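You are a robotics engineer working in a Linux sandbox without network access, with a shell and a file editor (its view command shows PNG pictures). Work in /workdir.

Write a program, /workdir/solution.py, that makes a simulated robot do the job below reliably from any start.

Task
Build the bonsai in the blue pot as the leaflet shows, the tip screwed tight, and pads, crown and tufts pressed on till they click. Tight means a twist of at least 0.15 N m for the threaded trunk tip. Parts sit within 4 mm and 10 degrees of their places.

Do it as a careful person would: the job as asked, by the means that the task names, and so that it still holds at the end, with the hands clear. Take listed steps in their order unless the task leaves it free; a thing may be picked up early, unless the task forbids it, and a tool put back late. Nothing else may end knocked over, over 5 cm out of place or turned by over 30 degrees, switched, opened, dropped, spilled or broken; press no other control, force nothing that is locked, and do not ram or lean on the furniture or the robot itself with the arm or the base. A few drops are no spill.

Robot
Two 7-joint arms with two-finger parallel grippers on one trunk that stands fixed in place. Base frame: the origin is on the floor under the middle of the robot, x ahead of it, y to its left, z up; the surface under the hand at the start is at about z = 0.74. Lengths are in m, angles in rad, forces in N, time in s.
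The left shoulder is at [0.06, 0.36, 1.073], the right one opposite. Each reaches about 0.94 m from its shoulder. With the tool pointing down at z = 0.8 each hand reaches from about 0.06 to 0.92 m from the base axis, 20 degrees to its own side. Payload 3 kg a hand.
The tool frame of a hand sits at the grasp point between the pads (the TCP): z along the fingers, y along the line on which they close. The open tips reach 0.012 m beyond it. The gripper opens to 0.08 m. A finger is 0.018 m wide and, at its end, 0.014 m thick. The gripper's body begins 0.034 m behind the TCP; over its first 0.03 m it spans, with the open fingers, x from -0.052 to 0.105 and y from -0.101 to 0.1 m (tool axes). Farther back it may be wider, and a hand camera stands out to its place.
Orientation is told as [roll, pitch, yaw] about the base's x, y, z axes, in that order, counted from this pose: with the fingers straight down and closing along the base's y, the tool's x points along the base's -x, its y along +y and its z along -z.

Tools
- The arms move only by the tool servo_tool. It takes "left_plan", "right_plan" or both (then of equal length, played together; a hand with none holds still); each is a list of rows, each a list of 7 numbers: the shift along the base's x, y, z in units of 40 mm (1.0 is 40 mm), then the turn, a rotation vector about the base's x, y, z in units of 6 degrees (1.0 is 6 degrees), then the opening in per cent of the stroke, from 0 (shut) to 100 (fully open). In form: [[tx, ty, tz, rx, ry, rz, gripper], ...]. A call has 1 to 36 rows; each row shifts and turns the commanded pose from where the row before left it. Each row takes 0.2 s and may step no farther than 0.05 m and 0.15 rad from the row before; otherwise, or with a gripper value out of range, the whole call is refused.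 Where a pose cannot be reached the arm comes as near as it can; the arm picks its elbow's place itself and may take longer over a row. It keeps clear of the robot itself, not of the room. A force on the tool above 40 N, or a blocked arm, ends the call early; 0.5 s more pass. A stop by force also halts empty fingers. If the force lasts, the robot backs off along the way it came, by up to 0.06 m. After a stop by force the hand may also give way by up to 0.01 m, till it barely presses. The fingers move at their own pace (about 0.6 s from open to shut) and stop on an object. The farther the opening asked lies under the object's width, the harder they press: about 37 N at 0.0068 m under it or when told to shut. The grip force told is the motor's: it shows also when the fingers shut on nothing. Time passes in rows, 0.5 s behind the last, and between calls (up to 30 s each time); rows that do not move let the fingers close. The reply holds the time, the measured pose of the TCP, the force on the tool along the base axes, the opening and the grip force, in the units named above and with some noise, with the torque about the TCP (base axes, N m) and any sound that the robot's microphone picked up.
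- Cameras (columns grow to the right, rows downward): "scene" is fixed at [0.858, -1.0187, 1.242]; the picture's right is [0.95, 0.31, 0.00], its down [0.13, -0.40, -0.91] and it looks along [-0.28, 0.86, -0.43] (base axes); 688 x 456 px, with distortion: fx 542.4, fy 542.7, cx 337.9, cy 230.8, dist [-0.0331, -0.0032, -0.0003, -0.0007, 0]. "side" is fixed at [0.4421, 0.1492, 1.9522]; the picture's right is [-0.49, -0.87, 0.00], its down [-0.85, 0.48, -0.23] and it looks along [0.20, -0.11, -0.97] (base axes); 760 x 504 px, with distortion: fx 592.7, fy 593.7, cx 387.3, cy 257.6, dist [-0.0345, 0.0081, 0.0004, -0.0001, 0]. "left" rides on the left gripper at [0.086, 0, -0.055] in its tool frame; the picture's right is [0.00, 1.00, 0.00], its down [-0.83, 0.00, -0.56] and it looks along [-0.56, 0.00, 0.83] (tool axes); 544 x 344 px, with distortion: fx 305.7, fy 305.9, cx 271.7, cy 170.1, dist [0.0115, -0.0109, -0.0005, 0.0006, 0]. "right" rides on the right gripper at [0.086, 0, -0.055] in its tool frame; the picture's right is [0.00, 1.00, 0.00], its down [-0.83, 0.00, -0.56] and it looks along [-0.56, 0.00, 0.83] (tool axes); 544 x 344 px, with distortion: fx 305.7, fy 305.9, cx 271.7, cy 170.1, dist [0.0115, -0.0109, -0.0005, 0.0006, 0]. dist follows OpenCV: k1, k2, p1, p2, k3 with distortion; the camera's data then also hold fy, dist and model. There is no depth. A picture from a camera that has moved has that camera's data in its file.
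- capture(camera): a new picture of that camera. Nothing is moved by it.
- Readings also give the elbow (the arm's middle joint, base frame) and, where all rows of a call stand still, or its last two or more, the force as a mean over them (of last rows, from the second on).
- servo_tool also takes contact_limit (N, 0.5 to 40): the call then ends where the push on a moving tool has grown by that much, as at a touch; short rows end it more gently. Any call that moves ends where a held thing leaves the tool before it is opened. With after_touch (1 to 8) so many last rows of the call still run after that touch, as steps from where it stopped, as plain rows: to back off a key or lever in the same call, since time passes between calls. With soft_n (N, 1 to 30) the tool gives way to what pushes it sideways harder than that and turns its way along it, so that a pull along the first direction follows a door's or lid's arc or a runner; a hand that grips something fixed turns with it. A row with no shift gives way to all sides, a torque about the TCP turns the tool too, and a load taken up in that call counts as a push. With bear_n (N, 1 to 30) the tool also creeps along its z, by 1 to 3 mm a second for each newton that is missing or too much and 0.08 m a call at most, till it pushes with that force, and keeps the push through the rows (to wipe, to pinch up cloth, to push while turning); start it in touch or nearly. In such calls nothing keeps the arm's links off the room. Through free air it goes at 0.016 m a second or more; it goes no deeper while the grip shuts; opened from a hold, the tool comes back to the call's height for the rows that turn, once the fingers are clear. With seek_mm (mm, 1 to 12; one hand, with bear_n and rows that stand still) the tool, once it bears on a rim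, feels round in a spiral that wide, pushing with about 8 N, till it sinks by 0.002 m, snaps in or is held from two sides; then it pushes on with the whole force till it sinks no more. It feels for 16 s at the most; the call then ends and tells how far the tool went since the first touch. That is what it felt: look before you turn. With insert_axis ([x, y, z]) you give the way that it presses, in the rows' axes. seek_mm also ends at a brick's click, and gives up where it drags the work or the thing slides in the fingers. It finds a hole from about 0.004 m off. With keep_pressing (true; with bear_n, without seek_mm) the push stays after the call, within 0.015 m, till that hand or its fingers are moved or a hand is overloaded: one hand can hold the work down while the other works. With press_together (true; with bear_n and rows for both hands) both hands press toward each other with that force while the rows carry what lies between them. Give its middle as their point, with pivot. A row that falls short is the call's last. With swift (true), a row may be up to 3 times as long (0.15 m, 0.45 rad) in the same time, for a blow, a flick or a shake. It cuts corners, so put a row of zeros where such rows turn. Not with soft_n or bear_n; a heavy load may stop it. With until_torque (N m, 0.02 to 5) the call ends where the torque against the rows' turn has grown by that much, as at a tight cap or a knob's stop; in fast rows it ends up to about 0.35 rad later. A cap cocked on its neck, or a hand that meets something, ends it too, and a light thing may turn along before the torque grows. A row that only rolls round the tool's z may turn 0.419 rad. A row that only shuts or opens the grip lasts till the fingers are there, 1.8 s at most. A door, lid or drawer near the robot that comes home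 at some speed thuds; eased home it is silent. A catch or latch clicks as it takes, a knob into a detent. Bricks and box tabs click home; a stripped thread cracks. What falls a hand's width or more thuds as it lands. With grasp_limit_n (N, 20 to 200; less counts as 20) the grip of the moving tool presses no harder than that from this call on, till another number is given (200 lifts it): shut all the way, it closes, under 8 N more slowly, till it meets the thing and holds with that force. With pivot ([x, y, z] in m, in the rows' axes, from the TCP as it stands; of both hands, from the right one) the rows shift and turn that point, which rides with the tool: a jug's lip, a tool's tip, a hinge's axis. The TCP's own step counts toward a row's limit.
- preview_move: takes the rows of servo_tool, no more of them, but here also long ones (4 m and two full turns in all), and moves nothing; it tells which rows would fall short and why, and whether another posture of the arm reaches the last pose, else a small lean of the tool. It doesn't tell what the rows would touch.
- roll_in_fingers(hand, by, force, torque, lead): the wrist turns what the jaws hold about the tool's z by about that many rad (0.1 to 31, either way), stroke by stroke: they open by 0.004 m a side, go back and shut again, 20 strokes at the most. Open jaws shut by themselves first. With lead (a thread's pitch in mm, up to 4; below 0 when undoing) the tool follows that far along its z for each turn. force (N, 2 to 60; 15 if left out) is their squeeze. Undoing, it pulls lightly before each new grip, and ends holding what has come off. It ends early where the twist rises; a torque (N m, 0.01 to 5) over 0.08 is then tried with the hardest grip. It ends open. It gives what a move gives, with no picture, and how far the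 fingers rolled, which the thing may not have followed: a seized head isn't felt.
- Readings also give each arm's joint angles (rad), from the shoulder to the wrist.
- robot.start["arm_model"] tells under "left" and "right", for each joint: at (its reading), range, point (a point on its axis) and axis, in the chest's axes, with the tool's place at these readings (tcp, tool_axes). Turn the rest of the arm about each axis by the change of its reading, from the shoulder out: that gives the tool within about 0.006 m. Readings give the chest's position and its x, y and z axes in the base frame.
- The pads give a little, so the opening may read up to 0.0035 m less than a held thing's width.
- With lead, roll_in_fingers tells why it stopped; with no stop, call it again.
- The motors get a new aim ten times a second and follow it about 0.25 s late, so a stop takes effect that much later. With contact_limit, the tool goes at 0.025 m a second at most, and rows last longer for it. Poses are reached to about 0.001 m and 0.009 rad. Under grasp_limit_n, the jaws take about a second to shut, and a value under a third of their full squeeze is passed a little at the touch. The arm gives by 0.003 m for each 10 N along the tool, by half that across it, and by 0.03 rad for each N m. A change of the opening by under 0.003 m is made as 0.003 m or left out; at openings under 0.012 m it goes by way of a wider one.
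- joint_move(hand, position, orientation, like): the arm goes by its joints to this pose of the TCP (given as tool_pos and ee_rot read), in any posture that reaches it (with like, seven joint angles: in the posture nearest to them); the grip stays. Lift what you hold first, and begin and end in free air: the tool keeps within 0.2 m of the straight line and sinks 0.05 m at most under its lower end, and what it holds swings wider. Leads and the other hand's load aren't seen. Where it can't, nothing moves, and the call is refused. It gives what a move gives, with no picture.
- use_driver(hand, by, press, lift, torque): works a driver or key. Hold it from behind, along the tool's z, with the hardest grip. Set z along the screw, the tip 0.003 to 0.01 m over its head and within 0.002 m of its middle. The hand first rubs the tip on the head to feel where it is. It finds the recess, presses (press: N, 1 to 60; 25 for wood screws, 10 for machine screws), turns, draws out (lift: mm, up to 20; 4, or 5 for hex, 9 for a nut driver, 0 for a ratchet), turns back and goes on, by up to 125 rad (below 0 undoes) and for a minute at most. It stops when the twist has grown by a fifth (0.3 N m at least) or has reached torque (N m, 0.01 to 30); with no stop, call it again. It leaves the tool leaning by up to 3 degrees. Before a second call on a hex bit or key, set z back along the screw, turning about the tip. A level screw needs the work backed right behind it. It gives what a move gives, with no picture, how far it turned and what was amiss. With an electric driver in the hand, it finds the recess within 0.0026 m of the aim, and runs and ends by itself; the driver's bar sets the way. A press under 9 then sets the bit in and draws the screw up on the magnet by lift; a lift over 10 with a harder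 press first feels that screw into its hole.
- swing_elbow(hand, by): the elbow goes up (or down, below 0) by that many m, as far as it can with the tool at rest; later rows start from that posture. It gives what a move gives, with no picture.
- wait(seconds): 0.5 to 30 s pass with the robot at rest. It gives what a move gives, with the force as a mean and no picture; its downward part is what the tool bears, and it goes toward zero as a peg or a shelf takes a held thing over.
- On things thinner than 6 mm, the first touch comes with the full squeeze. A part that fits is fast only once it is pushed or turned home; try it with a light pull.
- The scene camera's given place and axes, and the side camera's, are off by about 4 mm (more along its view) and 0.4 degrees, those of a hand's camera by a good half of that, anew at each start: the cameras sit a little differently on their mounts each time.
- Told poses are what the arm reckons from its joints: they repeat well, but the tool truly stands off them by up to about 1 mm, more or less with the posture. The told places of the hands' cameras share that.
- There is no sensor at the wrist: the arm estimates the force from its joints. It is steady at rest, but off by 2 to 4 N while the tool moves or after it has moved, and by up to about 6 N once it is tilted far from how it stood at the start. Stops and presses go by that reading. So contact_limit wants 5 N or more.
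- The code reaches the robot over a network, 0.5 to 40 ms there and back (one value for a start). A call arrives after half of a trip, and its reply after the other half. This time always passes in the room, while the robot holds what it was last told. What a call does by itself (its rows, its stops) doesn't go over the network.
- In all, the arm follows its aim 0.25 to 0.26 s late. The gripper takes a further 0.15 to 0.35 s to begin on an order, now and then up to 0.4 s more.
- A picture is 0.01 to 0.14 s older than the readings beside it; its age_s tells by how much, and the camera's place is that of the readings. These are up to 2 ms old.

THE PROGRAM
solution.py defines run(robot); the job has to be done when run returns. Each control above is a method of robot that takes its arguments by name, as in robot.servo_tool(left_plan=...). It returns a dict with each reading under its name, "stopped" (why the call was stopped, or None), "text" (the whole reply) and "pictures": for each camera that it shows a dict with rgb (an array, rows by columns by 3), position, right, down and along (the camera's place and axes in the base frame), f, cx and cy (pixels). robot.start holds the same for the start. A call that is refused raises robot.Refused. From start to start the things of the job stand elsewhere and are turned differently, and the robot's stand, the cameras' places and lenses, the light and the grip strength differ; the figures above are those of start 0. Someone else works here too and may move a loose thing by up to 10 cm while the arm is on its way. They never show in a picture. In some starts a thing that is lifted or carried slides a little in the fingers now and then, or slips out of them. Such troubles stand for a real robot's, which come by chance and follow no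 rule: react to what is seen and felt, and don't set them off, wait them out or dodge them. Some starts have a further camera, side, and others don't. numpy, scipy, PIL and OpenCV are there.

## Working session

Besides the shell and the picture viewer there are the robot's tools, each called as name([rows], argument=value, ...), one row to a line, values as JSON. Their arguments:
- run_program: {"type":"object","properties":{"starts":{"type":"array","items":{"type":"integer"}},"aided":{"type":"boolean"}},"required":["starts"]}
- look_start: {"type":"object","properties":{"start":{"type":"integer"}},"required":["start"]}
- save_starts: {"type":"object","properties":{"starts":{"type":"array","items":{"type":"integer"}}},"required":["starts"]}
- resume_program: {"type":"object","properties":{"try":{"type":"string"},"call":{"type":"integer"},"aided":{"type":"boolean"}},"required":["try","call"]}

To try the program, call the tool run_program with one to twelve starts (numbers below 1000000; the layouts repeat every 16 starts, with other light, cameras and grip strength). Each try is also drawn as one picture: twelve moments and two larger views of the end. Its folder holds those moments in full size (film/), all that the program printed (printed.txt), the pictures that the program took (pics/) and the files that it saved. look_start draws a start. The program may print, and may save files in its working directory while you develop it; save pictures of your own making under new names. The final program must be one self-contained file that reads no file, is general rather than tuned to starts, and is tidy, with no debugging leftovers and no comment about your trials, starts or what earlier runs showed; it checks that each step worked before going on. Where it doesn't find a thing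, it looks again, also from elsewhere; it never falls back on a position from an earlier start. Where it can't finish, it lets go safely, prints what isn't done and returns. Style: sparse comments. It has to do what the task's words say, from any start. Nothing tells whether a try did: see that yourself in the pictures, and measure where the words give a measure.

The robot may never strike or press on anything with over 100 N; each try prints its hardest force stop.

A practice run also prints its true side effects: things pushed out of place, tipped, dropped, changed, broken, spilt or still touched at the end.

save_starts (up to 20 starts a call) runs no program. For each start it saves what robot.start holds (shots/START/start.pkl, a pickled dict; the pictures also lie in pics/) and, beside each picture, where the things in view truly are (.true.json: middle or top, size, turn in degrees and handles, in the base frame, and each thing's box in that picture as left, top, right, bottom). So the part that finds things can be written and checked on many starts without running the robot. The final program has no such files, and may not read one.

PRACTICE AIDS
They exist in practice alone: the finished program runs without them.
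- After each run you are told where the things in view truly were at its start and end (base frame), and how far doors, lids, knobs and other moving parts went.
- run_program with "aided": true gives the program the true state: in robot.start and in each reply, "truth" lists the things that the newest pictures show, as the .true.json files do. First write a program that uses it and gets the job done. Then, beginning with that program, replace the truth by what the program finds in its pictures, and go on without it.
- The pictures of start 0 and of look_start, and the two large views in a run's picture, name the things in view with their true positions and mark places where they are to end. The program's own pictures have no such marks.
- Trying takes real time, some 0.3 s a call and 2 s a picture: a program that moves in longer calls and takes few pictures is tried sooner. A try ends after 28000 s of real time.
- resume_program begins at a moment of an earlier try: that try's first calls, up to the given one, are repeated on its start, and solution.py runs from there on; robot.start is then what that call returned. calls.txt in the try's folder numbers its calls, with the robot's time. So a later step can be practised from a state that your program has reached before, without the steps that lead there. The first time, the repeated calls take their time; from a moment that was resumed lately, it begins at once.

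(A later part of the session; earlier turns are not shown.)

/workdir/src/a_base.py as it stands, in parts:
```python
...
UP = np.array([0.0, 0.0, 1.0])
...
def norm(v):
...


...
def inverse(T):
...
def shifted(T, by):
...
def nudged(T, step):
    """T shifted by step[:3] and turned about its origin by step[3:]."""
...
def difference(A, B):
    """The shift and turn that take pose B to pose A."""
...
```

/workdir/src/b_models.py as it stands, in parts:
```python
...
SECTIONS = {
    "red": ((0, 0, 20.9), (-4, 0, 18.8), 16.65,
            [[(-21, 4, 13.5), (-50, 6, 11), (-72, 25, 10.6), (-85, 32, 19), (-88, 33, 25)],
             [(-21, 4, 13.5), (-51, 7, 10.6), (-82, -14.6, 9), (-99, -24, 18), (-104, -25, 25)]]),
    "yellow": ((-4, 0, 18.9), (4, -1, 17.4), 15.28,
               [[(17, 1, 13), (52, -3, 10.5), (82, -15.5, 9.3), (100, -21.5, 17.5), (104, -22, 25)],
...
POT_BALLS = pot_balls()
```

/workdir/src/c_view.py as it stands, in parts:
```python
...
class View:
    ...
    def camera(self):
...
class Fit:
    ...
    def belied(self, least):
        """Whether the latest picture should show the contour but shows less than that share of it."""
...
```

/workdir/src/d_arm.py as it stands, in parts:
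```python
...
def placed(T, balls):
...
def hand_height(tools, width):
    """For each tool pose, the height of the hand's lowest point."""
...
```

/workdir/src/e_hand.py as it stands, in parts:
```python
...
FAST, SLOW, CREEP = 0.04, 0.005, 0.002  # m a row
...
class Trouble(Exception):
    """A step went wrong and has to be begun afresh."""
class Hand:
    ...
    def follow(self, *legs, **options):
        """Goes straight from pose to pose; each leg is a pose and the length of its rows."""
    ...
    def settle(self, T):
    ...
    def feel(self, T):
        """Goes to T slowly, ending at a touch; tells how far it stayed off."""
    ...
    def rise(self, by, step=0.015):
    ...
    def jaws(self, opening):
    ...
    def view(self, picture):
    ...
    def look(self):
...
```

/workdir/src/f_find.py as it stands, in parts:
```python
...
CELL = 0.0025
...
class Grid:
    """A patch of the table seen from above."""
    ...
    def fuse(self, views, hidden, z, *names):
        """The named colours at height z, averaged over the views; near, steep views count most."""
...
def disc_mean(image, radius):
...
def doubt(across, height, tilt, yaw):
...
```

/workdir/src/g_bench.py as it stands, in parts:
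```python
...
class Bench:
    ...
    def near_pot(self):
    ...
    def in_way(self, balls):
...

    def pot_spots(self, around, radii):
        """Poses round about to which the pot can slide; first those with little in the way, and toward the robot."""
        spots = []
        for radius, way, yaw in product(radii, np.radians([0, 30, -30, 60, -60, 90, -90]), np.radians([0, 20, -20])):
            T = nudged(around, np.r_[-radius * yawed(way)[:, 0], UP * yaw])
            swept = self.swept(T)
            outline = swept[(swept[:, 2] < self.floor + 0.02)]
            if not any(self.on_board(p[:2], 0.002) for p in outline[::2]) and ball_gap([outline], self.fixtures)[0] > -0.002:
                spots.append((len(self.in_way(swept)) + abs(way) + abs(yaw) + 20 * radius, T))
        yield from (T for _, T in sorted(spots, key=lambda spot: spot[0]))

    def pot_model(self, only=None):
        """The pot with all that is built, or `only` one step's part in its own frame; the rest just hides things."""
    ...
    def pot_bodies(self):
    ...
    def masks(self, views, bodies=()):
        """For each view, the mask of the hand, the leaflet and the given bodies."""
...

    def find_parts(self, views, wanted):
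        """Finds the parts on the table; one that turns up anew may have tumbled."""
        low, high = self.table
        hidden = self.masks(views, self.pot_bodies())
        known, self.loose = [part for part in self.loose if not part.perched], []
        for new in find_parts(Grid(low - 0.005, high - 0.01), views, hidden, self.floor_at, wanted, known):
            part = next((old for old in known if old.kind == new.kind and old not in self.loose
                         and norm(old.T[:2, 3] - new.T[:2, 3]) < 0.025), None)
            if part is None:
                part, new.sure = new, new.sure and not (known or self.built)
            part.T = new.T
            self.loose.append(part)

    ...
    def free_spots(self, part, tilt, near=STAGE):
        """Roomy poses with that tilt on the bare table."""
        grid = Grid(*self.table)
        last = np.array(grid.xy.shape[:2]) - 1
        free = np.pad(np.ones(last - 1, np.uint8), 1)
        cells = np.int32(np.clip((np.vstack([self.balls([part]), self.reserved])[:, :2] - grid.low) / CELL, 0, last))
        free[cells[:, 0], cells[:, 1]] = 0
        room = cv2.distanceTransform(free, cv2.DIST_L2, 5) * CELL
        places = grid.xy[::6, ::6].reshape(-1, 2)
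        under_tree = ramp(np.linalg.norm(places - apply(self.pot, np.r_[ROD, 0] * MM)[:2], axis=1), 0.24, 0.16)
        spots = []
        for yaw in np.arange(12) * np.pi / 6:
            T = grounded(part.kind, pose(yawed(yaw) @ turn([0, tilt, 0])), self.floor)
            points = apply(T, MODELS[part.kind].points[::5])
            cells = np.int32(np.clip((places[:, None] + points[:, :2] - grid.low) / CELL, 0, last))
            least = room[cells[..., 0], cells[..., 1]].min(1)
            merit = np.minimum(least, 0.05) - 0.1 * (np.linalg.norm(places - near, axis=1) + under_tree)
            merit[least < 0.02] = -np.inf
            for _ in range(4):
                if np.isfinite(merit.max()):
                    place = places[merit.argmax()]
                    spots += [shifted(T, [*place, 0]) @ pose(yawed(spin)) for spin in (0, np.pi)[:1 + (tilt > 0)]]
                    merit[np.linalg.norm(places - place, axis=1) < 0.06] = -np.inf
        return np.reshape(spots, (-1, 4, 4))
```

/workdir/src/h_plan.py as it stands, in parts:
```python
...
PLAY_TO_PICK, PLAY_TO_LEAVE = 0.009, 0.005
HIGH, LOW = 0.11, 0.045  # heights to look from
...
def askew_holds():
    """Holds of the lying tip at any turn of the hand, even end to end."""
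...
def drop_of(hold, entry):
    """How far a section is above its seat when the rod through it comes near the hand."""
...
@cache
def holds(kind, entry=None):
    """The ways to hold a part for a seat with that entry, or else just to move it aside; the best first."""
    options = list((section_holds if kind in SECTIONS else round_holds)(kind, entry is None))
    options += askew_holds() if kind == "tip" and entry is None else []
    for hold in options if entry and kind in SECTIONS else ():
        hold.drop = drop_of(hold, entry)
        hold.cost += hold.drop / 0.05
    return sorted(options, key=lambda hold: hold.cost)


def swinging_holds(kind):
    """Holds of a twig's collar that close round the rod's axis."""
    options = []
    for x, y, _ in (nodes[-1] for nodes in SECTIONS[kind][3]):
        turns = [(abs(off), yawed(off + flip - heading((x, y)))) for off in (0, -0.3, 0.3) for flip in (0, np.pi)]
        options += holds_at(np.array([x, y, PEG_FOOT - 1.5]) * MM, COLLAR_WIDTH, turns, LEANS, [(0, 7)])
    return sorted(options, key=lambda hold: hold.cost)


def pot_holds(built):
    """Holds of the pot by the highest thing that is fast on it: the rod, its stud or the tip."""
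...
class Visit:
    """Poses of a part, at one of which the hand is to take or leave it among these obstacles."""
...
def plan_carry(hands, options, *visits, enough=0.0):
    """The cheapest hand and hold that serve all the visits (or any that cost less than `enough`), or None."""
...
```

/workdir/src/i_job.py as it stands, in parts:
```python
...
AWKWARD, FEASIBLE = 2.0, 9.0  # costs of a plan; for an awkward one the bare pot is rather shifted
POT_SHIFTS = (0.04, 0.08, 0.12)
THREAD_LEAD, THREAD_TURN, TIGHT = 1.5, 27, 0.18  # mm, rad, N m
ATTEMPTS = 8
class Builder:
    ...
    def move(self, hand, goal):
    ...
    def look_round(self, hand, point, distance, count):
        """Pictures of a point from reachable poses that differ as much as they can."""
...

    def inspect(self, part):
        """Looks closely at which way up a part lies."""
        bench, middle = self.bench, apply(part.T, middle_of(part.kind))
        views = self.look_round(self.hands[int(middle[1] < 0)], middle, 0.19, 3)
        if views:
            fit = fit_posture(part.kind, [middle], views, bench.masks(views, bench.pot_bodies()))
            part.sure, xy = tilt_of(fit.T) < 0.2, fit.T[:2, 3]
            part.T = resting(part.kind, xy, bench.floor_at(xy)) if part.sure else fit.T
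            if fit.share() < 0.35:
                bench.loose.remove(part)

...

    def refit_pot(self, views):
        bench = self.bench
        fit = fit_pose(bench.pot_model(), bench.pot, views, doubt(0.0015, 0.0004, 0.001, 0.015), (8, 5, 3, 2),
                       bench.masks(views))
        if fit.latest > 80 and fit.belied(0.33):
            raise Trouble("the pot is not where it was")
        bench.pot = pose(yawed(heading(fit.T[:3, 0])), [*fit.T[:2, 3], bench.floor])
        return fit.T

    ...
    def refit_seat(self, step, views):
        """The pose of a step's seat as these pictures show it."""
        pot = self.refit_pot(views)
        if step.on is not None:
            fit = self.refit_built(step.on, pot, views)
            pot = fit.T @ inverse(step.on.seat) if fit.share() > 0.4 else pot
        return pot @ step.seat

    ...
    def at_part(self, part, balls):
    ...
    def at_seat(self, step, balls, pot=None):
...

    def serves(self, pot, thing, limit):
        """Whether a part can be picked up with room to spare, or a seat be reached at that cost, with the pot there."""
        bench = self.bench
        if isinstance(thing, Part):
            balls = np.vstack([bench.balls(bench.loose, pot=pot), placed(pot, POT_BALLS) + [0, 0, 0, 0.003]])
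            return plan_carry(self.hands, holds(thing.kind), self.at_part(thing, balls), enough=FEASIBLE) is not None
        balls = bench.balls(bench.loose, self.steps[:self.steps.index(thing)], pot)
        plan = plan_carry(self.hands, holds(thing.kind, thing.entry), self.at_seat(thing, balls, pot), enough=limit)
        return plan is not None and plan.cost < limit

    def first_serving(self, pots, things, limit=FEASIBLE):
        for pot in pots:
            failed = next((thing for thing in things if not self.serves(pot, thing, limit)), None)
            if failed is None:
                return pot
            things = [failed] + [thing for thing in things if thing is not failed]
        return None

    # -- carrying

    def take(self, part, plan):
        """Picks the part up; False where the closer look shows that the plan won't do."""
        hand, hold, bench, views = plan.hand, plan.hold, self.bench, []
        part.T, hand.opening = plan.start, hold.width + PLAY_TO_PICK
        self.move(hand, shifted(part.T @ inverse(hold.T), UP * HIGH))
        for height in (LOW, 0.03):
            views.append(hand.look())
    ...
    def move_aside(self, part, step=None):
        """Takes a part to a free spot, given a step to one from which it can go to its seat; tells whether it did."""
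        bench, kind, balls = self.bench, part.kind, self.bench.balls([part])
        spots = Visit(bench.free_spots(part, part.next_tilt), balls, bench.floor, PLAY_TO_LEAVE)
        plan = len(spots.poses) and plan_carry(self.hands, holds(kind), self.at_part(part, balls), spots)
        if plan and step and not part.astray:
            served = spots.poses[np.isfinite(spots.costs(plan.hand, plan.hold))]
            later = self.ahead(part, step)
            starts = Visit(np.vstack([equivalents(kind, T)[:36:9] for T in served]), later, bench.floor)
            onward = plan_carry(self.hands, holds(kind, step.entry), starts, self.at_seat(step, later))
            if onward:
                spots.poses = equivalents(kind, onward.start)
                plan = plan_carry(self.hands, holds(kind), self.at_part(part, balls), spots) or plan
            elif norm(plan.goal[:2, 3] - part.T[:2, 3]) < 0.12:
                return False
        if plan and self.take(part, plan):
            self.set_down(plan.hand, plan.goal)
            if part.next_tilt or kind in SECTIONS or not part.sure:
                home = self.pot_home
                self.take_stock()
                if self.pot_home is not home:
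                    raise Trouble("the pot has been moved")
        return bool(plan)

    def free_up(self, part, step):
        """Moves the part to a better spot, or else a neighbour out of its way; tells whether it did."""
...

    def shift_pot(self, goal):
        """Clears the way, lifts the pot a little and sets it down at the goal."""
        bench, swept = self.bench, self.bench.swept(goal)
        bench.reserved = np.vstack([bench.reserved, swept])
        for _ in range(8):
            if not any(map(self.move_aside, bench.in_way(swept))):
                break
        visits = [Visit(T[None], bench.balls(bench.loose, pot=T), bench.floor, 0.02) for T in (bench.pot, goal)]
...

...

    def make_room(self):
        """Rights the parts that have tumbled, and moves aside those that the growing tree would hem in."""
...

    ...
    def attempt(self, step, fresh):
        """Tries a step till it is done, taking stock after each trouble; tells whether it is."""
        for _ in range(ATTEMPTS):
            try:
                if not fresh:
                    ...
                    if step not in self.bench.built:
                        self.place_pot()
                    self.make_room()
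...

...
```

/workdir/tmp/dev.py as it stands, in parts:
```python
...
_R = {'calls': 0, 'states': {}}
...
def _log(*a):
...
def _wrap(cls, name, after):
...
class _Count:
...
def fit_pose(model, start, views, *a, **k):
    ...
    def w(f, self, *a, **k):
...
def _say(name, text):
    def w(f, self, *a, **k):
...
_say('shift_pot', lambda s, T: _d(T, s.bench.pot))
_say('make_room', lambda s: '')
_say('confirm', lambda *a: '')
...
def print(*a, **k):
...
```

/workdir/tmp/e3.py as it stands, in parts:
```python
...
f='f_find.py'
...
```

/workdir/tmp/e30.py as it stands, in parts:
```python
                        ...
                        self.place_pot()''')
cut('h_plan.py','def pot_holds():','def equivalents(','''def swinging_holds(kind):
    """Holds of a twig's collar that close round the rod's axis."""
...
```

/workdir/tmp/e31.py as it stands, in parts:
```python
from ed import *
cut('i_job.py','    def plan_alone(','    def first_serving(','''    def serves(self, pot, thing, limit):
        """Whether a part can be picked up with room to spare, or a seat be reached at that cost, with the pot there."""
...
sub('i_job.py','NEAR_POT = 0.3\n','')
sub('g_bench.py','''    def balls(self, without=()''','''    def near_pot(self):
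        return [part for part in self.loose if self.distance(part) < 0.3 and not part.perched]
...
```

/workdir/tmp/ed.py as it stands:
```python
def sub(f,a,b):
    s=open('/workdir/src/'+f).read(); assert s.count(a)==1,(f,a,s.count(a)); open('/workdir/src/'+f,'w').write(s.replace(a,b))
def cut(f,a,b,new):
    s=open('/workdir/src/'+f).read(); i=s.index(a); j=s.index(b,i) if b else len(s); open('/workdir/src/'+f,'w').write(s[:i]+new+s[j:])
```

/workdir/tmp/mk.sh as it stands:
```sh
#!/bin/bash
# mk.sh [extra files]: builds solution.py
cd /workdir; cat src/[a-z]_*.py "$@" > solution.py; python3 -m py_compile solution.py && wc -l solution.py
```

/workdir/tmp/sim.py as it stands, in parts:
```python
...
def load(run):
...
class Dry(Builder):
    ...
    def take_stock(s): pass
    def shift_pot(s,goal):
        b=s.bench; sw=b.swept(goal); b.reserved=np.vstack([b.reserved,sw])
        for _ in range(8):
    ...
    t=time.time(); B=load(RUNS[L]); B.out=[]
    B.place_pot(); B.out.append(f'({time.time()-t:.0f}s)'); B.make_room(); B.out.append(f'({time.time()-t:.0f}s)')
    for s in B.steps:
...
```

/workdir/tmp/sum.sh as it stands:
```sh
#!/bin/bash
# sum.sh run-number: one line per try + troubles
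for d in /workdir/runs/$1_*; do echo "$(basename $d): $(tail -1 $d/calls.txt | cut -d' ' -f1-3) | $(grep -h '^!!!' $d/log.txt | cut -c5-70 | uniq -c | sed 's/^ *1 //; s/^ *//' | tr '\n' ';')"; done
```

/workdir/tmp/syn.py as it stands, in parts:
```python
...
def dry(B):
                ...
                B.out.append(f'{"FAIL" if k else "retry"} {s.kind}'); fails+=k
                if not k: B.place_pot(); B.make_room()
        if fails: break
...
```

View /workdir/tmp/a.png

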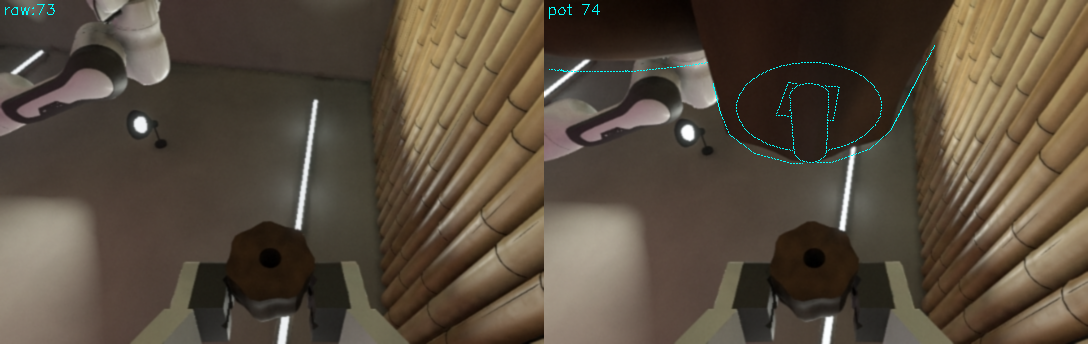

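```bash
cd /workdir/tmp; cat > e50.py <<'EOF'
from ed import *
cut('h_plan.py','@cache\ndef holds(','def swinging_holds(','''@cache
def holds(kind, entry=None):
    """The ways to hold a part for a seat with that entry, or else just to move it aside; the best first."""
    options = list((section_holds if kind in SECTIONS else round_holds)(kind, entry is None))
    if entry is None:
        options += askew_holds() if kind == "tip" else []
    elif kind in SECTIONS:
        for hold in options:
            hold.drop = drop_of(hold, entry)
            hold.cost += hold.drop / 0.05
    elif kind == "tip":
        for hold in options:
            hold.cost += 0.6 * (hold.T[0, 2] < 0 and hold.T[2, 2] > -0.6)  # the camera would look from below
    else:
        options = [hold for hold in options if hand_height(inverse(hold.T)[None], hold.width + PLAY_TO_PICK)[0] > 0.0015]
    return sorted(options, key=lambda hold: hold.cost)


''')
sub('g_bench.py','''    def pot_spots(self''','''    def looks_bare(self, balls, views):
        """Whether the pictures show no part's colour on the table under these balls."""
        grid = Grid(balls[:, :2].min(0) - 0.02, balls[:, :2].max(0) + 0.02)
        colours = grid.fuse(views, self.masks(views, self.pot_bodies()), self.floor + 0.014, "leaf", "tuft", "stone", "bark")
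        under = np.zeros(colours.shape[1:], np.uint8)
        cv2.fillConvexPoly(under, cv2.convexHull(np.int32((balls[:, 1::-1] - grid.low[::-1]) / CELL)), 1)
        return (disc_mean(colours.max(0), 0.009) * under).max() < 0.45

    def pot_spots(self''')
sub('g_bench.py','np.vstack([self.balls([part]), self.reserved])','np.vstack([self.balls(), self.reserved])')
sub('i_job.py','''    def inspect(self, part):''','''    def retake_stock(self):
        """Takes stock in the midst of plans that rest on the pot's place."""
        home = self.pot_home
        self.take_stock()
        if self.pot_home is not home:
            raise Trouble("the pot has been moved")

    def inspect(self, part):''')
sub('i_job.py','''                home = self.pot_home
                self.take_stock()
                if self.pot_home is not home:
                    raise Trouble("the pot has been moved")
        return bool(plan)''','''                self.retake_stock()
        return bool(plan)''')
sub('i_job.py','''    def refit_pot(self, views):
        bench = self.bench
        fit = fit_pose(bench.pot_model(), bench.pot, views, doubt(0.0015, 0.0004, 0.001, 0.015), (8, 5, 3, 2),
                       bench.masks(views))
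        if''','''    def refit_pot(self, views):
        bench, fit = self.bench, self.bench.fit_pot(views)
        if''')
sub('g_bench.py','''    def find_parts(self, views, wanted):''','''    def fit_pot(self, views):
        return fit_pose(self.pot_model(), self.pot, views, doubt(0.0015, 0.0004, 0.001, 0.015), (8, 5, 3, 2),
                        self.masks(views))

    def find_parts(self, views, wanted):''')
sub('i_job.py','''        """The pose of a step's seat as these pictures show it."""
''','''        """The pose of a step's seat as the pictures from above show it."""
        views = [view for view in views if view.camera[2, 2] < -0.1]
''')
cut('i_job.py','    def serves(self','    # -- carrying','''    def serves(self, pot, thing, limit, margin):
        """Whether, with the pot there, a part can be picked up, or a seat be reached at that cost and with that margin."""
        bench = self.bench
        if isinstance(thing, Part):
            balls = np.vstack([bench.balls(bench.loose, pot=pot), placed(pot, POT_BALLS) + [0, 0, 0, 0.003]])
            return plan_carry(self.hands, holds(thing.kind), self.at_part(thing, balls), enough=FEASIBLE) is not None
        pot = shifted(pot, [3 * margin, 0, 0])
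        balls = bench.balls(bench.loose, self.steps[:self.steps.index(thing)], pot) + [0, 0, 0, margin]
        plan = plan_carry(self.hands, holds(thing.kind, thing.entry), self.at_seat(thing, balls, pot), enough=limit)
        return plan is not None and plan.cost < limit

    def first_serving(self, pots, things, limit=FEASIBLE, margin=0.0):
        for pot in pots:
            failed = next((thing for thing in things if not self.serves(pot, thing, limit, margin)), None)
            if failed is None:
                return pot
            things = [failed] + [thing for thing in things if thing is not failed]
        return None

''')
cut('i_job.py','    def shift_pot(self','    def make_room(self','''    def reach_for_pot(self, goal):
        """Clears the pot's way to the goal and brings a hand over it; returns that hand's plan, or None."""
        bench, swept = self.bench, self.bench.swept(goal)
        bench.reserved = np.vstack([bench.reserved, swept])
        for rechecked in (False, True):
            for _ in range(8):
                if not any(map(self.move_aside, bench.in_way(swept))):
                    break
            visits = [Visit(T[None], bench.balls(bench.loose, pot=T), bench.floor, 0.02) for T in (bench.pot, goal)]
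            plan = plan_carry(self.hands, pot_holds(bench.built), *visits)
            if bench.in_way(swept) or not plan:
                return None
            views = self.look_round(plan.hand, goal[:3, 3], 0.3, 2)
            plan.hand.opening = plan.hold.width + 0.02
            self.move(plan.hand, shifted(bench.pot @ inverse(plan.hold.T), UP * LOW))
            views.append(plan.hand.look())
            self.refit_pot(views[-1:])
            if rechecked or bench.looks_bare(swept, views):
                return plan
            self.retake_stock()

    def shift_pot(self, goal):
        """Lifts the pot a little and sets it down at the goal, or back again where it doesn't stand flat there."""
        bench, way = self.bench, difference(goal, self.bench.pot)
        plan = norm(way[:3]) + 0.1 * abs(way[5]) > 0.01 and self.reach_for_pot(goal)
        if not plan:
            return
        hand, hold, opening = plan.hand, inverse(plan.hold.T), plan.hand.opening
        hand.settle(shifted(bench.pot @ hold, UP * LOW))
        hand.feel(bench.pot @ hold)
        hand.jaws(0)
        if not plan.hold.width - 0.006 < hand.width < plan.hold.width + 0.002:
            raise Trouble("the grip missed the pot")
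        for end in (goal, bench.pot):
            way = [nudged(bench.pot, difference(end, bench.pot) * t) @ hold for t in np.linspace(0, 1, 11)]
            hand.rise(0.008, CREEP)
            hand.follow(*((shifted(T, UP * 0.008), SLOW) for T in way[1:]), (way[-1], CREEP))
            bench.pot = nudged(end, difference(hand.tool, way[-1]) * [1, 1, 0, 0, 0, 1])
            if hand.width < 0.002 or not bench.fit_pot([hand.look()]).belied(0.55):
                break
        hand.jaws(opening)
        hand.rise(LOW, 0.01)
        self.refit_pot([hand.look()])
        if norm(bench.pot[:3, 3] - goal[:3, 3]) > 0.015:
            raise Trouble("the pot did not get to its new place")

    def unbar(self, part):
        """Shifts the pot off a part that it bars, and takes the part out from behind it."""
        bench, place = self.bench, part.T[:3, 3].copy()
        spot = self.first_serving(chain([bench.pot], bench.pot_spots(bench.pot, POT_SHIFTS)), [part])
        if spot is not None and spot is not bench.pot:
            self.shift_pot(spot)
            for _ in range(3):
                if part not in bench.loose or norm(part.T[:3, 3] - place) > 0.02 or not self.free_up(part, None):
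                    break

    def place_pot(self, fussy):
        """Shifts the pot, not far from its home, where it bars a part or has a seat out of reach or, if fussy, nearly so."""
        bench, steps = self.bench, self.steps[len(self.bench.built):]
        for part in bench.near_pot():
            self.unbar(part)
        near_home = norm(bench.pot[:3, 3] - self.pot_home[:3, 3]) < POT_SHIFTS[0] + 0.004
        stay = bench.pot if near_home or bench.built else self.pot_home
        # the bare stud is a poor handle, so before the tip only its own seat counts
        things = steps[:1] if steps[0].kind == "tip" else [step for step in steps if step.kind not in SECTIONS]
        things += [part for part in bench.near_pot() if part.T[0, 3] > bench.pot[0, 3] - 0.05]
        demands = [(POT_SHIFTS[:1], AWKWARD, SEAT_MARGIN), (POT_SHIFTS, FEASIBLE, SEAT_MARGIN)] if fussy else []
        for radii, limit, margin in demands + [((), FEASIBLE, 0), (POT_SHIFTS, FEASIBLE, SEAT_MARGIN), (POT_SHIFTS, FEASIBLE, 0)]:
            spot = self.first_serving(chain([stay], bench.pot_spots(self.pot_home, radii)), things, limit, margin)
            if spot is not None:
                break
        self.shift_pot(stay if spot is None else spot)
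        bench.reserved = bench.reserved[:0]

''')
sub('i_job.py','''        for _ in range(ATTEMPTS):
            try:''','''        for count in range(ATTEMPTS):
            try:''')
sub('i_job.py','self.place_pot()','self.place_pot(fussy=not self.bench.built or count > 3)')
sub('i_job.py','POT_SHIFTS = (0.04, 0.08, 0.12)','POT_SHIFTS, SEAT_MARGIN = (0.04, 0.08, 0.12), 0.0015')
EOF
python3 e50.py; grep -n "def cut" -A8 ed.py; python3 - <<'EOF'
s=open('/workdir/tmp/sim.py').read()
s=s.replace("b=s.bench; sw=b.swept(goal)","b=s.bench; w=difference(goal,b.pot)\n        if norm(w[:3])+.1*abs(w[5])<.01: return\n        sw=b.swept(goal)").replace('B.place_pot()','B.place_pot(True)')
open('/workdir/tmp/sim.py','w').write(s)
s=open('/workdir/tmp/syn.py').read()
s=s.replace('B.place_pot(); B.out','B.place_pot(True); B.out').replace('B.place_pot(); B.make','B.place_pot(False); B.make')
open('/workdir/tmp/syn.py','w').write(s)
EOF
cat > q41.py <<'EOF'
from syn import *
for k in ('pad','crown','tuft','large rock','small rock'):
    H=holds(k,.009); print(k,len(H),sorted({round(float(np.degrees(np.arctan2(-h.T[0,2],-h.T[2,2])))) for h in H}))
for r in sys.argv[1:]: print(r,dry(load(r)),flush=True)
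EOF
(python3 q41.py 041_start109 041_start102 041_start105 041_start106 > o1.txt &) ; python3 q41.py 041_start100 041_start107 041_start108 041_start110; sleep 20; tail -4 o1.txt
```

```text
3:def cut(f,a,b,new):
4-    s=open('/workdir/src/'+f).read(); i=s.index(a); j=s.index(b,i) if b else len(s); open('/workdir/src/'+f,'w').write(s[:i]+new+s[j:])
pad 23 [-49, -43, -36, -29, -22, -15, -8, 0, 8, 15, 22, 29]
crown 35 [-49, -43, -36, -29, -22, -15, -8, 0, 8, 15, 22, 29]
tuft 23 [-49, -43, -36, -29, -22, -15, -8, 0, 8, 15, 22, 29]
large rock 67 [-55, -49, -43, -36, -29, -22, -15, -8, 0, 8, 15, 22, 29, 36]
small rock 48 [-55, -49, -43, -36, -29, -22, -15, -8, 0, 8, 15, 22, 29]
041_start100 ok 107s [tuft [600.  27.]->[523.   7.] 0.2] [small rock [639. -30.]->[523.  52.] 0.1] [POT [-80.   0.] -20] [tip [861.  -1.]->[ 793. -233.] 3.5] [POT [40.  0.] 20] (38s) [white [848. 426.]->[ 628. -143.] 2.2] (53s) . . . . . . . . . . . . . . . . padL2.4 . . .
041_start107 ok 133s [POT [-40.   0.] 0] (6s) [medium rock [ 723. -174.]->[485.  -0.] 0.0] (60s) . . . . . . . . . . . . . . [pad [ 878. -135.]->[500. -30.] 0.9] . . . . . .
041_start108 ok 75s [POT [-40.   0.] 20] (10s) (18s) . . . . . . yelL2.5 bluL2.1 . . . . . . . . . . . .
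041_start110 ok 134s (11s) [small rock [780.  28.]->[435. -65.] 2.8] (80s) . . . . . . . . . . . . . . . . . . . .
041_start109 ok 93s [pad [545.  37.]->[503. -38.] 0.2] [POT [-80.   0.] 20] (35s) (44s) . . . . . redL2.1 . . . . tipL2.4 . . . . . . . . .
041_start102 ok 69s [POT [-40.   0.] 20] (7s) (17s) . . . . . redL2.3 . . . . tipL2.0 . . . . . . . . .
041_start105 ok 65s (6s) (14s) . . . . . redL2.7 . bluR2.6 . . . . . . . . . . . .
041_start106 ok 83s [POT [-20. -35.] 0] [pad [760.  50.]->[433. 132.] 0.9] (11s) (22s) . . . . . redL2.3 . . . . . . . . . . . . . .
```

```bash
cd /workdir; python3 - <<'EOF'
s=open('tmp/dev.py').read()
s=s.replace("_say('make_room'","""def _bare(f, self, balls, views):
    r = f(self, balls, views); _log('looks_bare', r, [v.n for v in views]); return r
_wrap(Bench, 'looks_bare', _bare)
def _fp(f, self, views):
    tag, _R['tag'] = _R.get('tag'), _R.get('tag') or 'gripped'
    try: return f(self, views)
    finally: _R['tag'] = tag
_wrap(Bench, 'fit_pot', _fp)
_say('make_room'""")
open('tmp/dev.py','w').write(s)
EOF
bash tmp/mk.sh tmp/dev.py
```

```text
2372 solution.py
```

run_program(starts=[100,109,103,104,112,113])

```text
start 100: the program ran to its end; ended at 1473 s after 751 calls; force stops 0; side effects: none; picture: runs/042_start100/film.png
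truly, at the start (base frame, m): glazed pot middle [0.745, 0.07, 0.839], turned -90.0 degrees; large rock middle [0.597, 0.145, 0.76], turned -84.0 degrees; medium rock middle [0.55, 0.09, 0.755], turned 71.0 degrees; small rock middle [0.639, -0.031, 0.753], turned -148.0 degrees; thickest trunk section middle [0.615, 0.348, 0.768], turned -178.0 degrees; thick trunk section middle [0.578, 0.54, 0.755], turned -3.0 degrees; medium trunk section middle [0.649, 0.233, 0.764], turned 179.0 degrees; thin trunk section middle [0.843, 0.405, 0.759], turned 83.0 degrees; thinnest trunk section middle [0.736, 0.533, 0.759], turned -144.0 degrees; blossom tuft middle [0.524, 0.167, 0.75], turned -66.0 degrees; blossom tuft middle [0.6, 0.029, 0.75], turned -100.0 degrees; foliage pad middle [0.539, -0.14, 0.75], turned 178.0 degrees; foliage pad middle [0.555, -0.054, 0.75], turned 125.0 degrees; foliage pad middle [0.667, -0.338, 0.75], turned -67.0 degrees; foliage pad middle [0.914, -0.229, 0.75], turned -69.0 degrees; foliage pad middle [0.835, -0.11, 0.75], turned -94.0 degrees
truly, at the end (base frame, m): glazed pot middle [0.711, 0.075, 0.839], turned -91.0 degrees; large rock middle [0.676, 0.012, 0.797], turned -26.0 degrees; medium rock middle [0.737, 0.001, 0.792], turned 111.0 degrees; small rock middle [0.678, 0.147, 0.79], turned -86.0 degrees; thickest trunk section middle [0.731, 0.128, 0.817], turned -91.0 degrees; thick trunk section middle [0.733, 0.039, 0.843], turned -90.0 degrees; medium trunk section middle [0.758, 0.084, 0.869], turned -91.0 degrees; thin trunk section middle [0.729, 0.105, 0.895], turned -92.0 degrees; thinnest trunk section middle [0.725, 0.063, 0.921], turned -92.0 degrees; blossom tuft middle [0.672, 0.112, 0.796], turned -158.0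 degrees; blossom tuft middle [0.671, 0.052, 0.796], turned -41.0 degrees; foliage pad middle [0.761, -0.003, 0.862], turned 159.0 degrees; foliage pad middle [0.761, 0.17, 0.836], turned 133.0 degrees; foliage pad middle [0.801, 0.054, 0.888], turned 123.0 degrees; foliage pad middle [0.721, 0.139, 0.914], turned -139.0 degrees; foliage pad middle [0.706, -0.021, 0.862], turned 47.0 degrees
The bonsai is built.

start 109: the program ran to its end; ended at 1159 s after 601 calls; force stops 0; side effects: none; picture: runs/042_start109/film.png
truly, at the start (base frame, m): glazed pot middle [0.729, 0.074, 0.839], turned 178.0 degrees; large rock middle [0.59, -0.093, 0.76], turned -54.0 degrees; medium rock middle [0.746, -0.037, 0.755], turned -94.0 degrees; small rock middle [0.684, -0.061, 0.753], turned -123.0 degrees; thickest trunk section middle [0.552, 0.295, 0.768], turned -178.0 degrees; thick trunk section middle [0.536, 0.475, 0.755], turned -169.0 degrees; medium trunk section middle [0.514, 0.19, 0.767], turned -99.0 degrees; thin trunk section middle [0.8, 0.219, 0.759], turned -4.0 degrees; thinnest trunk section middle [0.776, 0.344, 0.759], turned -174.0 degrees; blossom tuft middle [0.481, -0.117, 0.75], turned -61.0 degrees; blossom tuft middle [0.701, -0.121, 0.75], turned -54.0 degrees; foliage pad middle [0.505, -0.304, 0.75], turned 52.0 degrees; foliage pad middle [0.556, -0.223, 0.75], turned 2.0 degrees; foliage pad middle [0.809, -0.44, 0.75], turned -71.0 degrees; foliage pad middle [0.545, 0.037, 0.75], turned 68.0 degrees; foliage pad middle [0.835, -0.31, 0.75], turned 19.0 degrees
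truly, at the end (base frame, m): glazed pot middle [0.652, 0.074, 0.839], turned -162.0 degrees; large rock middle [0.579, 0.088, 0.797], turned -17.0 degrees; medium rock middle [0.59, 0.023, 0.792], turned -179.0 degrees; small rock middle [0.709, 0.13, 0.79], turned 177.0 degrees; thickest trunk section middle [0.708, 0.072, 0.817], turned -162.0 degrees; thick trunk section middle [0.625, 0.042, 0.843], turned -162.0 degrees; medium trunk section middle [0.676, 0.033, 0.869], turned -162.0 degrees; thin trunk section middle [0.686, 0.066, 0.895], turned -162.0 degrees; thinnest trunk section middle [0.645, 0.056, 0.921], turned -163.0 degrees; blossom tuft middle [0.674, 0.123, 0.796], turned -31.0 degrees; blossom tuft middle [0.617, 0.104, 0.796], turned 116.0 degrees; foliage pad middle [0.593, 0.002, 0.862], turned 53.0 degrees; foliage pad middle [0.756, 0.118, 0.836], turned 52.0 degrees; foliage pad middle [0.613, 0.053, 0.94], turned 109.0 degrees; foliage pad middle [0.758, 0.058, 0.836], turned 134.0 degrees; foliage pad middle [0.662, -0.018, 0.888], turned 99.0 degrees
The bonsai is built.

start 103: the program ran to its end; ended at 1136 s after 607 calls; force stops 0; side effects: none; picture: runs/042_start103/film.png
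truly, at the start (base frame, m): glazed pot middle [0.591, 0.015, 0.839], turned -89.0 degrees; large rock middle [0.396, 0.103, 0.76], turned -67.0 degrees; medium rock middle [0.449, 0.036, 0.755], turned -103.0 degrees; small rock middle [0.444, -0.059, 0.753], turned -47.0 degrees; thickest trunk section middle [0.446, 0.329, 0.768], turned -176.0 degrees; thick trunk section middle [0.419, 0.521, 0.759], turned 131.0 degrees; medium trunk section middle [0.415, 0.209, 0.767], turned -94.0 degrees; thin trunk section middle [0.678, 0.39, 0.759], turned 104.0 degrees; thinnest trunk section middle [0.539, 0.241, 0.768], turned 7.0 degrees; blossom tuft middle [0.385, -0.054, 0.75], turned -159.0 degrees; blossom tuft middle [0.754, 0.062, 0.75], turned 133.0 degrees; foliage pad middle [0.382, 0.023, 0.75], turned -76.0 degrees; foliage pad middle [0.411, -0.137, 0.75], turned -92.0 degrees; foliage pad middle [0.585, -0.2, 0.75], turned 57.0 degrees; foliage pad middle [0.748, -0.184, 0.75], turned 63.0 degrees; foliage pad middle [0.395, -0.392, 0.75], turned -96.0 degrees
truly, at the end (base frame, m): glazed pot middle [0.592, 0.018, 0.839], turned -89.0 degrees; large rock middle [0.558, -0.048, 0.797], turned 27.0 degrees; medium rock middle [0.621, -0.055, 0.792], turned -10.0 degrees; small rock middle [0.555, 0.089, 0.79], turned -98.0 degrees; thickest trunk section middle [0.611, 0.071, 0.817], turned -90.0 degrees; thick trunk section middle [0.615, -0.017, 0.843], turned -89.0 degrees; medium trunk section middle [0.639, 0.028, 0.869], turned -89.0 degrees; thin trunk section middle [0.61, 0.048, 0.895], turned -89.0 degrees; thinnest trunk section middle [0.607, 0.006, 0.921], turned -89.0 degrees; blossom tuft middle [0.552, 0.053, 0.796], turned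 -99.0 degrees; blossom tuft middle [0.553, -0.007, 0.796], turned -40.0 degrees; foliage pad middle [0.639, 0.114, 0.836], turned 44.0 degrees; foliage pad middle [0.588, -0.078, 0.862], turned 58.0 degrees; foliage pad middle [0.581, 0.13, 0.836], turned 147.0 degrees; foliage pad middle [0.644, -0.059, 0.862], turned -27.0 degrees; foliage pad middle [0.601, -0.026, 0.94], turned 123.0 degrees
The bonsai is built.

start 104: the program ran to its end; ended at 1176 s after 648 calls; force stops 0; side effects: none; picture: runs/042_start104/film.png
truly, at the start (base frame, m): glazed pot middle [0.591, -0.021, 0.839], turned -82.0 degrees; large rock middle [0.406, -0.022, 0.76], turned -90.0 degrees; medium rock middle [0.35, 0.11, 0.755], turned -67.0 degrees; small rock middle [0.775, -0.316, 0.753], turned 42.0 degrees; thickest trunk section middle [0.383, 0.336, 0.761], turned 146.0 degrees; thick trunk section middle [0.403, 0.527, 0.755], turned 119.0 degrees; medium trunk section middle [0.491, 0.195, 0.767], turned 62.0 degrees; thin trunk section middle [0.549, 0.401, 0.768], turned 116.0 degrees; thinnest trunk section middle [0.712, -0.021, 0.759], turned 96.0 degrees; blossom tuft middle [0.443, 0.098, 0.75], turned -75.0 degrees; blossom tuft middle [0.38, -0.111, 0.75], turned 72.0 degrees; foliage pad middle [0.47, -0.278, 0.75], turned -78.0 degrees; foliage pad middle [0.489, -0.453, 0.75], turned 149.0 degrees; foliage pad middle [0.407, -0.359, 0.75], turned 90.0 degrees; foliage pad middle [0.488, -0.204, 0.75], turned -93.0 degrees; foliage pad middle [0.448, -0.117, 0.75], turned -150.0 degrees
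truly, at the end (base frame, m): glazed pot middle [0.592, -0.021, 0.839], turned -82.0 degrees; large rock middle [0.569, -0.091, 0.797], turned -103.0 degrees; medium rock middle [0.63, -0.09, 0.792], turned -55.0 degrees; small rock middle [0.546, 0.046, 0.79], turned 86.0 degrees; thickest trunk section middle [0.603, 0.035, 0.817], turned -82.0 degrees; thick trunk section middle [0.619, -0.053, 0.843], turned -82.0 degrees; medium trunk section middle [0.636, -0.004, 0.869], turned -81.0 degrees; thin trunk section middle [0.605, 0.012, 0.895], turned -81.0 degrees; thinnest trunk section middle [0.608, -0.031, 0.921], turned -82.0 degrees; blossom tuft middle [0.556, -0.05, 0.796], turned -115.0 degrees; blossom tuft middle [0.547, 0.009, 0.796], turned 13.0 degrees; foliage pad middle [0.684, -0.026, 0.888], turned 161.0 degrees; foliage pad middle [0.606, -0.063, 0.94], turned 89.0 degrees; foliage pad middle [0.59, 0.044, 0.914], turned -39.0 degrees; foliage pad middle [0.599, -0.116, 0.862], turned -93.0 degrees; foliage pad middle [0.626, 0.081, 0.836], turned 140.0 degrees
The bonsai is built.

start 112: the program ran to its end; ended at 1427 s after 729 calls; force stops 0; side effects: none; picture: runs/042_start112/film.png
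truly, at the start (base frame, m): glazed pot middle [0.72, -0.035, 0.839], turned -78.0 degrees; large rock middle [0.581, 0.051, 0.76], turned -60.0 degrees; medium rock middle [0.597, -0.028, 0.755], turned 109.0 degrees; small rock middle [0.511, -0.069, 0.753], turned -135.0 degrees; thickest trunk section middle [0.868, 0.169, 0.755], turned 86.0 degrees; thick trunk section middle [0.614, 0.353, 0.768], turned -4.0 degrees; medium trunk section middle [0.601, 0.156, 0.768], turned -91.0 degrees; thin trunk section middle [0.489, 0.243, 0.759], turned 76.0 degrees; thinnest trunk section middle [0.703, 0.189, 0.768], turned 4.0 degrees; blossom tuft middle [0.856, -0.023, 0.75], turned 152.0 degrees; blossom tuft middle [0.581, -0.191, 0.75], turned 3.0 degrees; foliage pad middle [0.683, -0.497, 0.75], turned 6.0 degrees; foliage pad middle [0.539, -0.296, 0.75], turned 144.0 degrees; foliage pad middle [0.563, -0.467, 0.75], turned 43.0 degrees; foliage pad middle [0.583, -0.094, 0.75], turned 0.0 degrees; foliage pad middle [0.788, -0.349, 0.75], turned 141.0 degrees
truly, at the end (base frame, m): glazed pot middle [0.729, -0.034, 0.839], turned -78.0 degrees; large rock middle [0.71, -0.106, 0.797], turned 152.0 degrees; medium rock middle [0.771, -0.1, 0.792], turned 22.0 degrees; small rock middle [0.677, 0.029, 0.79], turned 126.0 degrees; thickest trunk section middle [0.736, 0.022, 0.817], turned -78.0 degrees; thick trunk section middle [0.758, -0.064, 0.843], turned -77.0 degrees; medium trunk section middle [0.772, -0.014, 0.869], turned -78.0 degrees; thin trunk section middle [0.74, 0.0, 0.895], turned -78.0 degrees; thinnest trunk section middle [0.745, -0.043, 0.921], turned -78.0 degrees; blossom tuft middle [0.682, -0.007, 0.796], turned -159.0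 degrees; blossom tuft middle [0.695, -0.066, 0.796], turned -87.0 degrees; foliage pad middle [0.746, -0.075, 0.94], turned -53.0 degrees; foliage pad middle [0.795, -0.099, 0.862], turned 81.0 degrees; foliage pad middle [0.723, 0.031, 0.914], turned 172.0 degrees; foliage pad middle [0.744, -0.129, 0.862], turned -62.0 degrees; foliage pad middle [0.821, -0.033, 0.888], turned -68.0 degrees
The bonsai is built.

start 113: the program ran to its end; ended at 1194 s after 612 calls; force stops 0; side effects: none; picture: runs/042_start113/film.png
truly, at the start (base frame, m): glazed pot middle [0.608, -0.198, 0.839], turned -112.0 degrees; large rock middle [0.46, -0.063, 0.76], turned -94.0 degrees; medium rock middle [0.291, -0.326, 0.755], turned 125.0 degrees; small rock middle [0.41, -0.093, 0.753], turned 151.0 degrees; thickest trunk section middle [0.479, 0.131, 0.768], turned 174.0 degrees; thick trunk section middle [0.493, 0.235, 0.768], turned -12.0 degrees; medium trunk section middle [0.353, 0.042, 0.758], turned -100.0 degrees; thin trunk section middle [0.648, 0.205, 0.768], turned 119.0 degrees; thinnest trunk section middle [0.525, 0.342, 0.759], turned 37.0 degrees; blossom tuft middle [0.316, -0.103, 0.75], turned -55.0 degrees; blossom tuft middle [0.369, -0.256, 0.75], turned 116.0 degrees; foliage pad middle [0.442, -0.325, 0.75], turned -92.0 degrees; foliage pad middle [0.366, -0.405, 0.75], turned 144.0 degrees; foliage pad middle [0.629, -0.533, 0.75], turned 93.0 degrees; foliage pad middle [0.377, -0.502, 0.75], turned 146.0 degrees; foliage pad middle [0.309, -0.627, 0.75], turned -169.0 degrees
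truly, at the end (base frame, m): glazed pot middle [0.61, -0.202, 0.839], turned -109.0 degrees; large rock middle [0.559, -0.251, 0.797], turned -70.0 degrees; medium rock middle [0.612, -0.281, 0.792], turned 16.0 degrees; small rock middle [0.6, -0.121, 0.79], turned 93.0 degrees; thickest trunk section middle [0.646, -0.158, 0.817], turned -109.0 degrees; thick trunk section middle [0.62, -0.243, 0.843], turned -109.0 degrees; medium trunk section middle [0.658, -0.208, 0.869], turned -109.0 degrees; thin trunk section middle [0.637, -0.179, 0.895], turned -109.0 degrees; thinnest trunk section middle [0.62, -0.218, 0.921], turned -109.0 degrees; blossom tuft middle [0.584, -0.155, 0.796], turned -141.0 degrees; blossom tuft middle [0.565, -0.211, 0.796], turned -31.0 degrees; foliage pad middle [0.687, -0.127, 0.836], turned -49.0 degrees; foliage pad middle [0.633, -0.292, 0.862], turned 106.0 degrees; foliage pad middle [0.69, -0.248, 0.888], turned -134.0 degrees; foliage pad middle [0.704, -0.193, 0.888], turned 26.0 degrees; foliage pad middle [0.604, -0.246, 0.94], turned 148.0 degrees
large rock: the large rock is not where it was
The bonsai is built.
```

```bash
cd /workdir; bash tmp/sum.sh 042; for d in runs/042_*; do echo $d; grep -h 'looks_bare\|gripped\|shift_pot\|move_aside\|straighten [-]\?[1-9]' $d/log.txt | cut -c1-150 | sed 's/  */ /g'; done; ls runs/042_start100/film; cat > tmp/ends.py <<'EOF'
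# ends.py run: the two large end views of each try
import sys,glob,cv2,numpy as np
from off import mont
ims=[];lab=[]
for d in sorted(glob.glob(f'/workdir/runs/{sys.argv[1]}_*')):
    im=cv2.imread(d+'/film.png'); print(d,im.shape)
EOF
cd tmp; python3 ends.py 042
```

```text
042_start100: 751 1473.3 s | The bonsai is built.;
042_start103: 607 1136.1 s | The bonsai is built.;
042_start104: 648 1176.0 s | The bonsai is built.;
042_start109: 601 1159.0 s | The bonsai is built.;
042_start112: 729 1426.9 s | The bonsai is built.;
042_start113: 612 1193.7 s | large rock: the large rock is not where it was;The bonsai is built.;
runs/042_start100
[86|41|c50] >> shift_pot [-80. 0. 0.]mm [0. 0. 0.]deg
[86|41|c50] >> move_aside ('tuft', array([600. , 27.5]))
[140|42|c66] >> move_aside ('small rock', array([638.5, -30.9]))
[169|42|c87] >> move_aside ('large rock', array([595.5, 143.1]))
[210|45|c112] looks_bare True [27, 28, 29]
[224|45|c118] gripped [30] [-0.1 -1.3 6.8]mm [-0.1 0.1 -0.1]deg share 0.81 n783 last 0.81 n783
[227|45|c121] >> move_aside ('tip', array([863.2, -1.3]))
[301|64|c166] >> shift_pot [39.6 0.8 0.4]mm [ 0. 0. -0.2]deg
[340|65|c175] looks_bare True [46, 47, 48]
[352|65|c183] gripped [49] [-0.1 -1.2 6.9]mm [-0.1 0.1 -0. ]deg share 0.76 n782 last 0.76 n782
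[356|72|c186] >> move_aside ('white', array([849.1, 426.4]))
runs/042_start103
[86|19|c56] >> shift_pot [0. 0. 0.]mm [0. 0. 0.]deg
[86|28|c56] >> move_aside ('tip', array([717. , 110.3]))
runs/042_start104
[89|22|c54] >> shift_pot [0. 0. 0.]mm [0. 0. 0.]deg
[89|29|c54] >> move_aside ('orange', array([712.4, -40.6]))
[438|91|c250] >> straighten 1.2
[536|95|c310] >> straighten 1.7
runs/042_start109
[88|47|c55] >> shift_pot [-80. 0. 0.]mm [ 0. 0. 20.]deg
[88|47|c55] >> move_aside ('pad', array([545. , 37.5]))
[166|49|c81] looks_bare True [23, 24, 25]
[179|49|c87] gripped [26] [1.3 1.2 2.9]mm [0. 0. 0.1]deg share 0.59 n782 last 0.59 n782
runs/042_start112
[90|23|c53] >> shift_pot [-69.3 -40. 0. ]mm [0. 0. 0.]deg
[90|23|c53] >> move_aside ('pad', array([582.5, -92.5]))
[142|24|c75] >> move_aside ('medium rock', array([597.3, -26.6]))
[199|27|c103] looks_bare True [25, 26, 27]
[211|27|c109] gripped [28] [0.1 2.2 5.6]mm [0.1 0.1 0.2]deg share 0.83 n716 last 0.83 n716
[214|27|c112] >> move_aside ('tuft', array([852.5, -22.5]))
[246|35|c127] >> shift_pot [67.8 37.4 0. ]mm [ 0. 0. -0.3]deg
[276|36|c137] looks_bare True [32, 33, 34]
[291|36|c144] gripped [35] [0.1 1.3 5.7]mm [0.1 0. 0.2]deg share 0.76 n715 last 0.76 n715
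[294|42|c147] >> move_aside ('red', array([875.8, 216.1]))
runs/042_start113
[88|15|c54] >> shift_pot [0. 0. 0.]mm [0. 0. 0.]deg
[191|52|c96] >> shift_pot [0. 0. 0.]mm [0. 0. 0.]deg
[556|123|c291] >> straighten 2.2
00_0s.png
01_44s.png
02_121s.png
03_155s.png
04_224s.png
05_320s.png
06_469s.png
07_656s.png
08_934s.png
09_1108s.png
10_1300s.png
11_1473s.png
/workdir/runs/042_start100 (1000, 1280, 3)
/workdir/runs/042_start103 (1000, 1280, 3)
/workdir/runs/042_start104 (1000, 1280, 3)
/workdir/runs/042_start109 (1000, 1280, 3)
/workdir/runs/042_start112 (1000, 1280, 3)
/workdir/runs/042_start113 (1000, 1280, 3)
```

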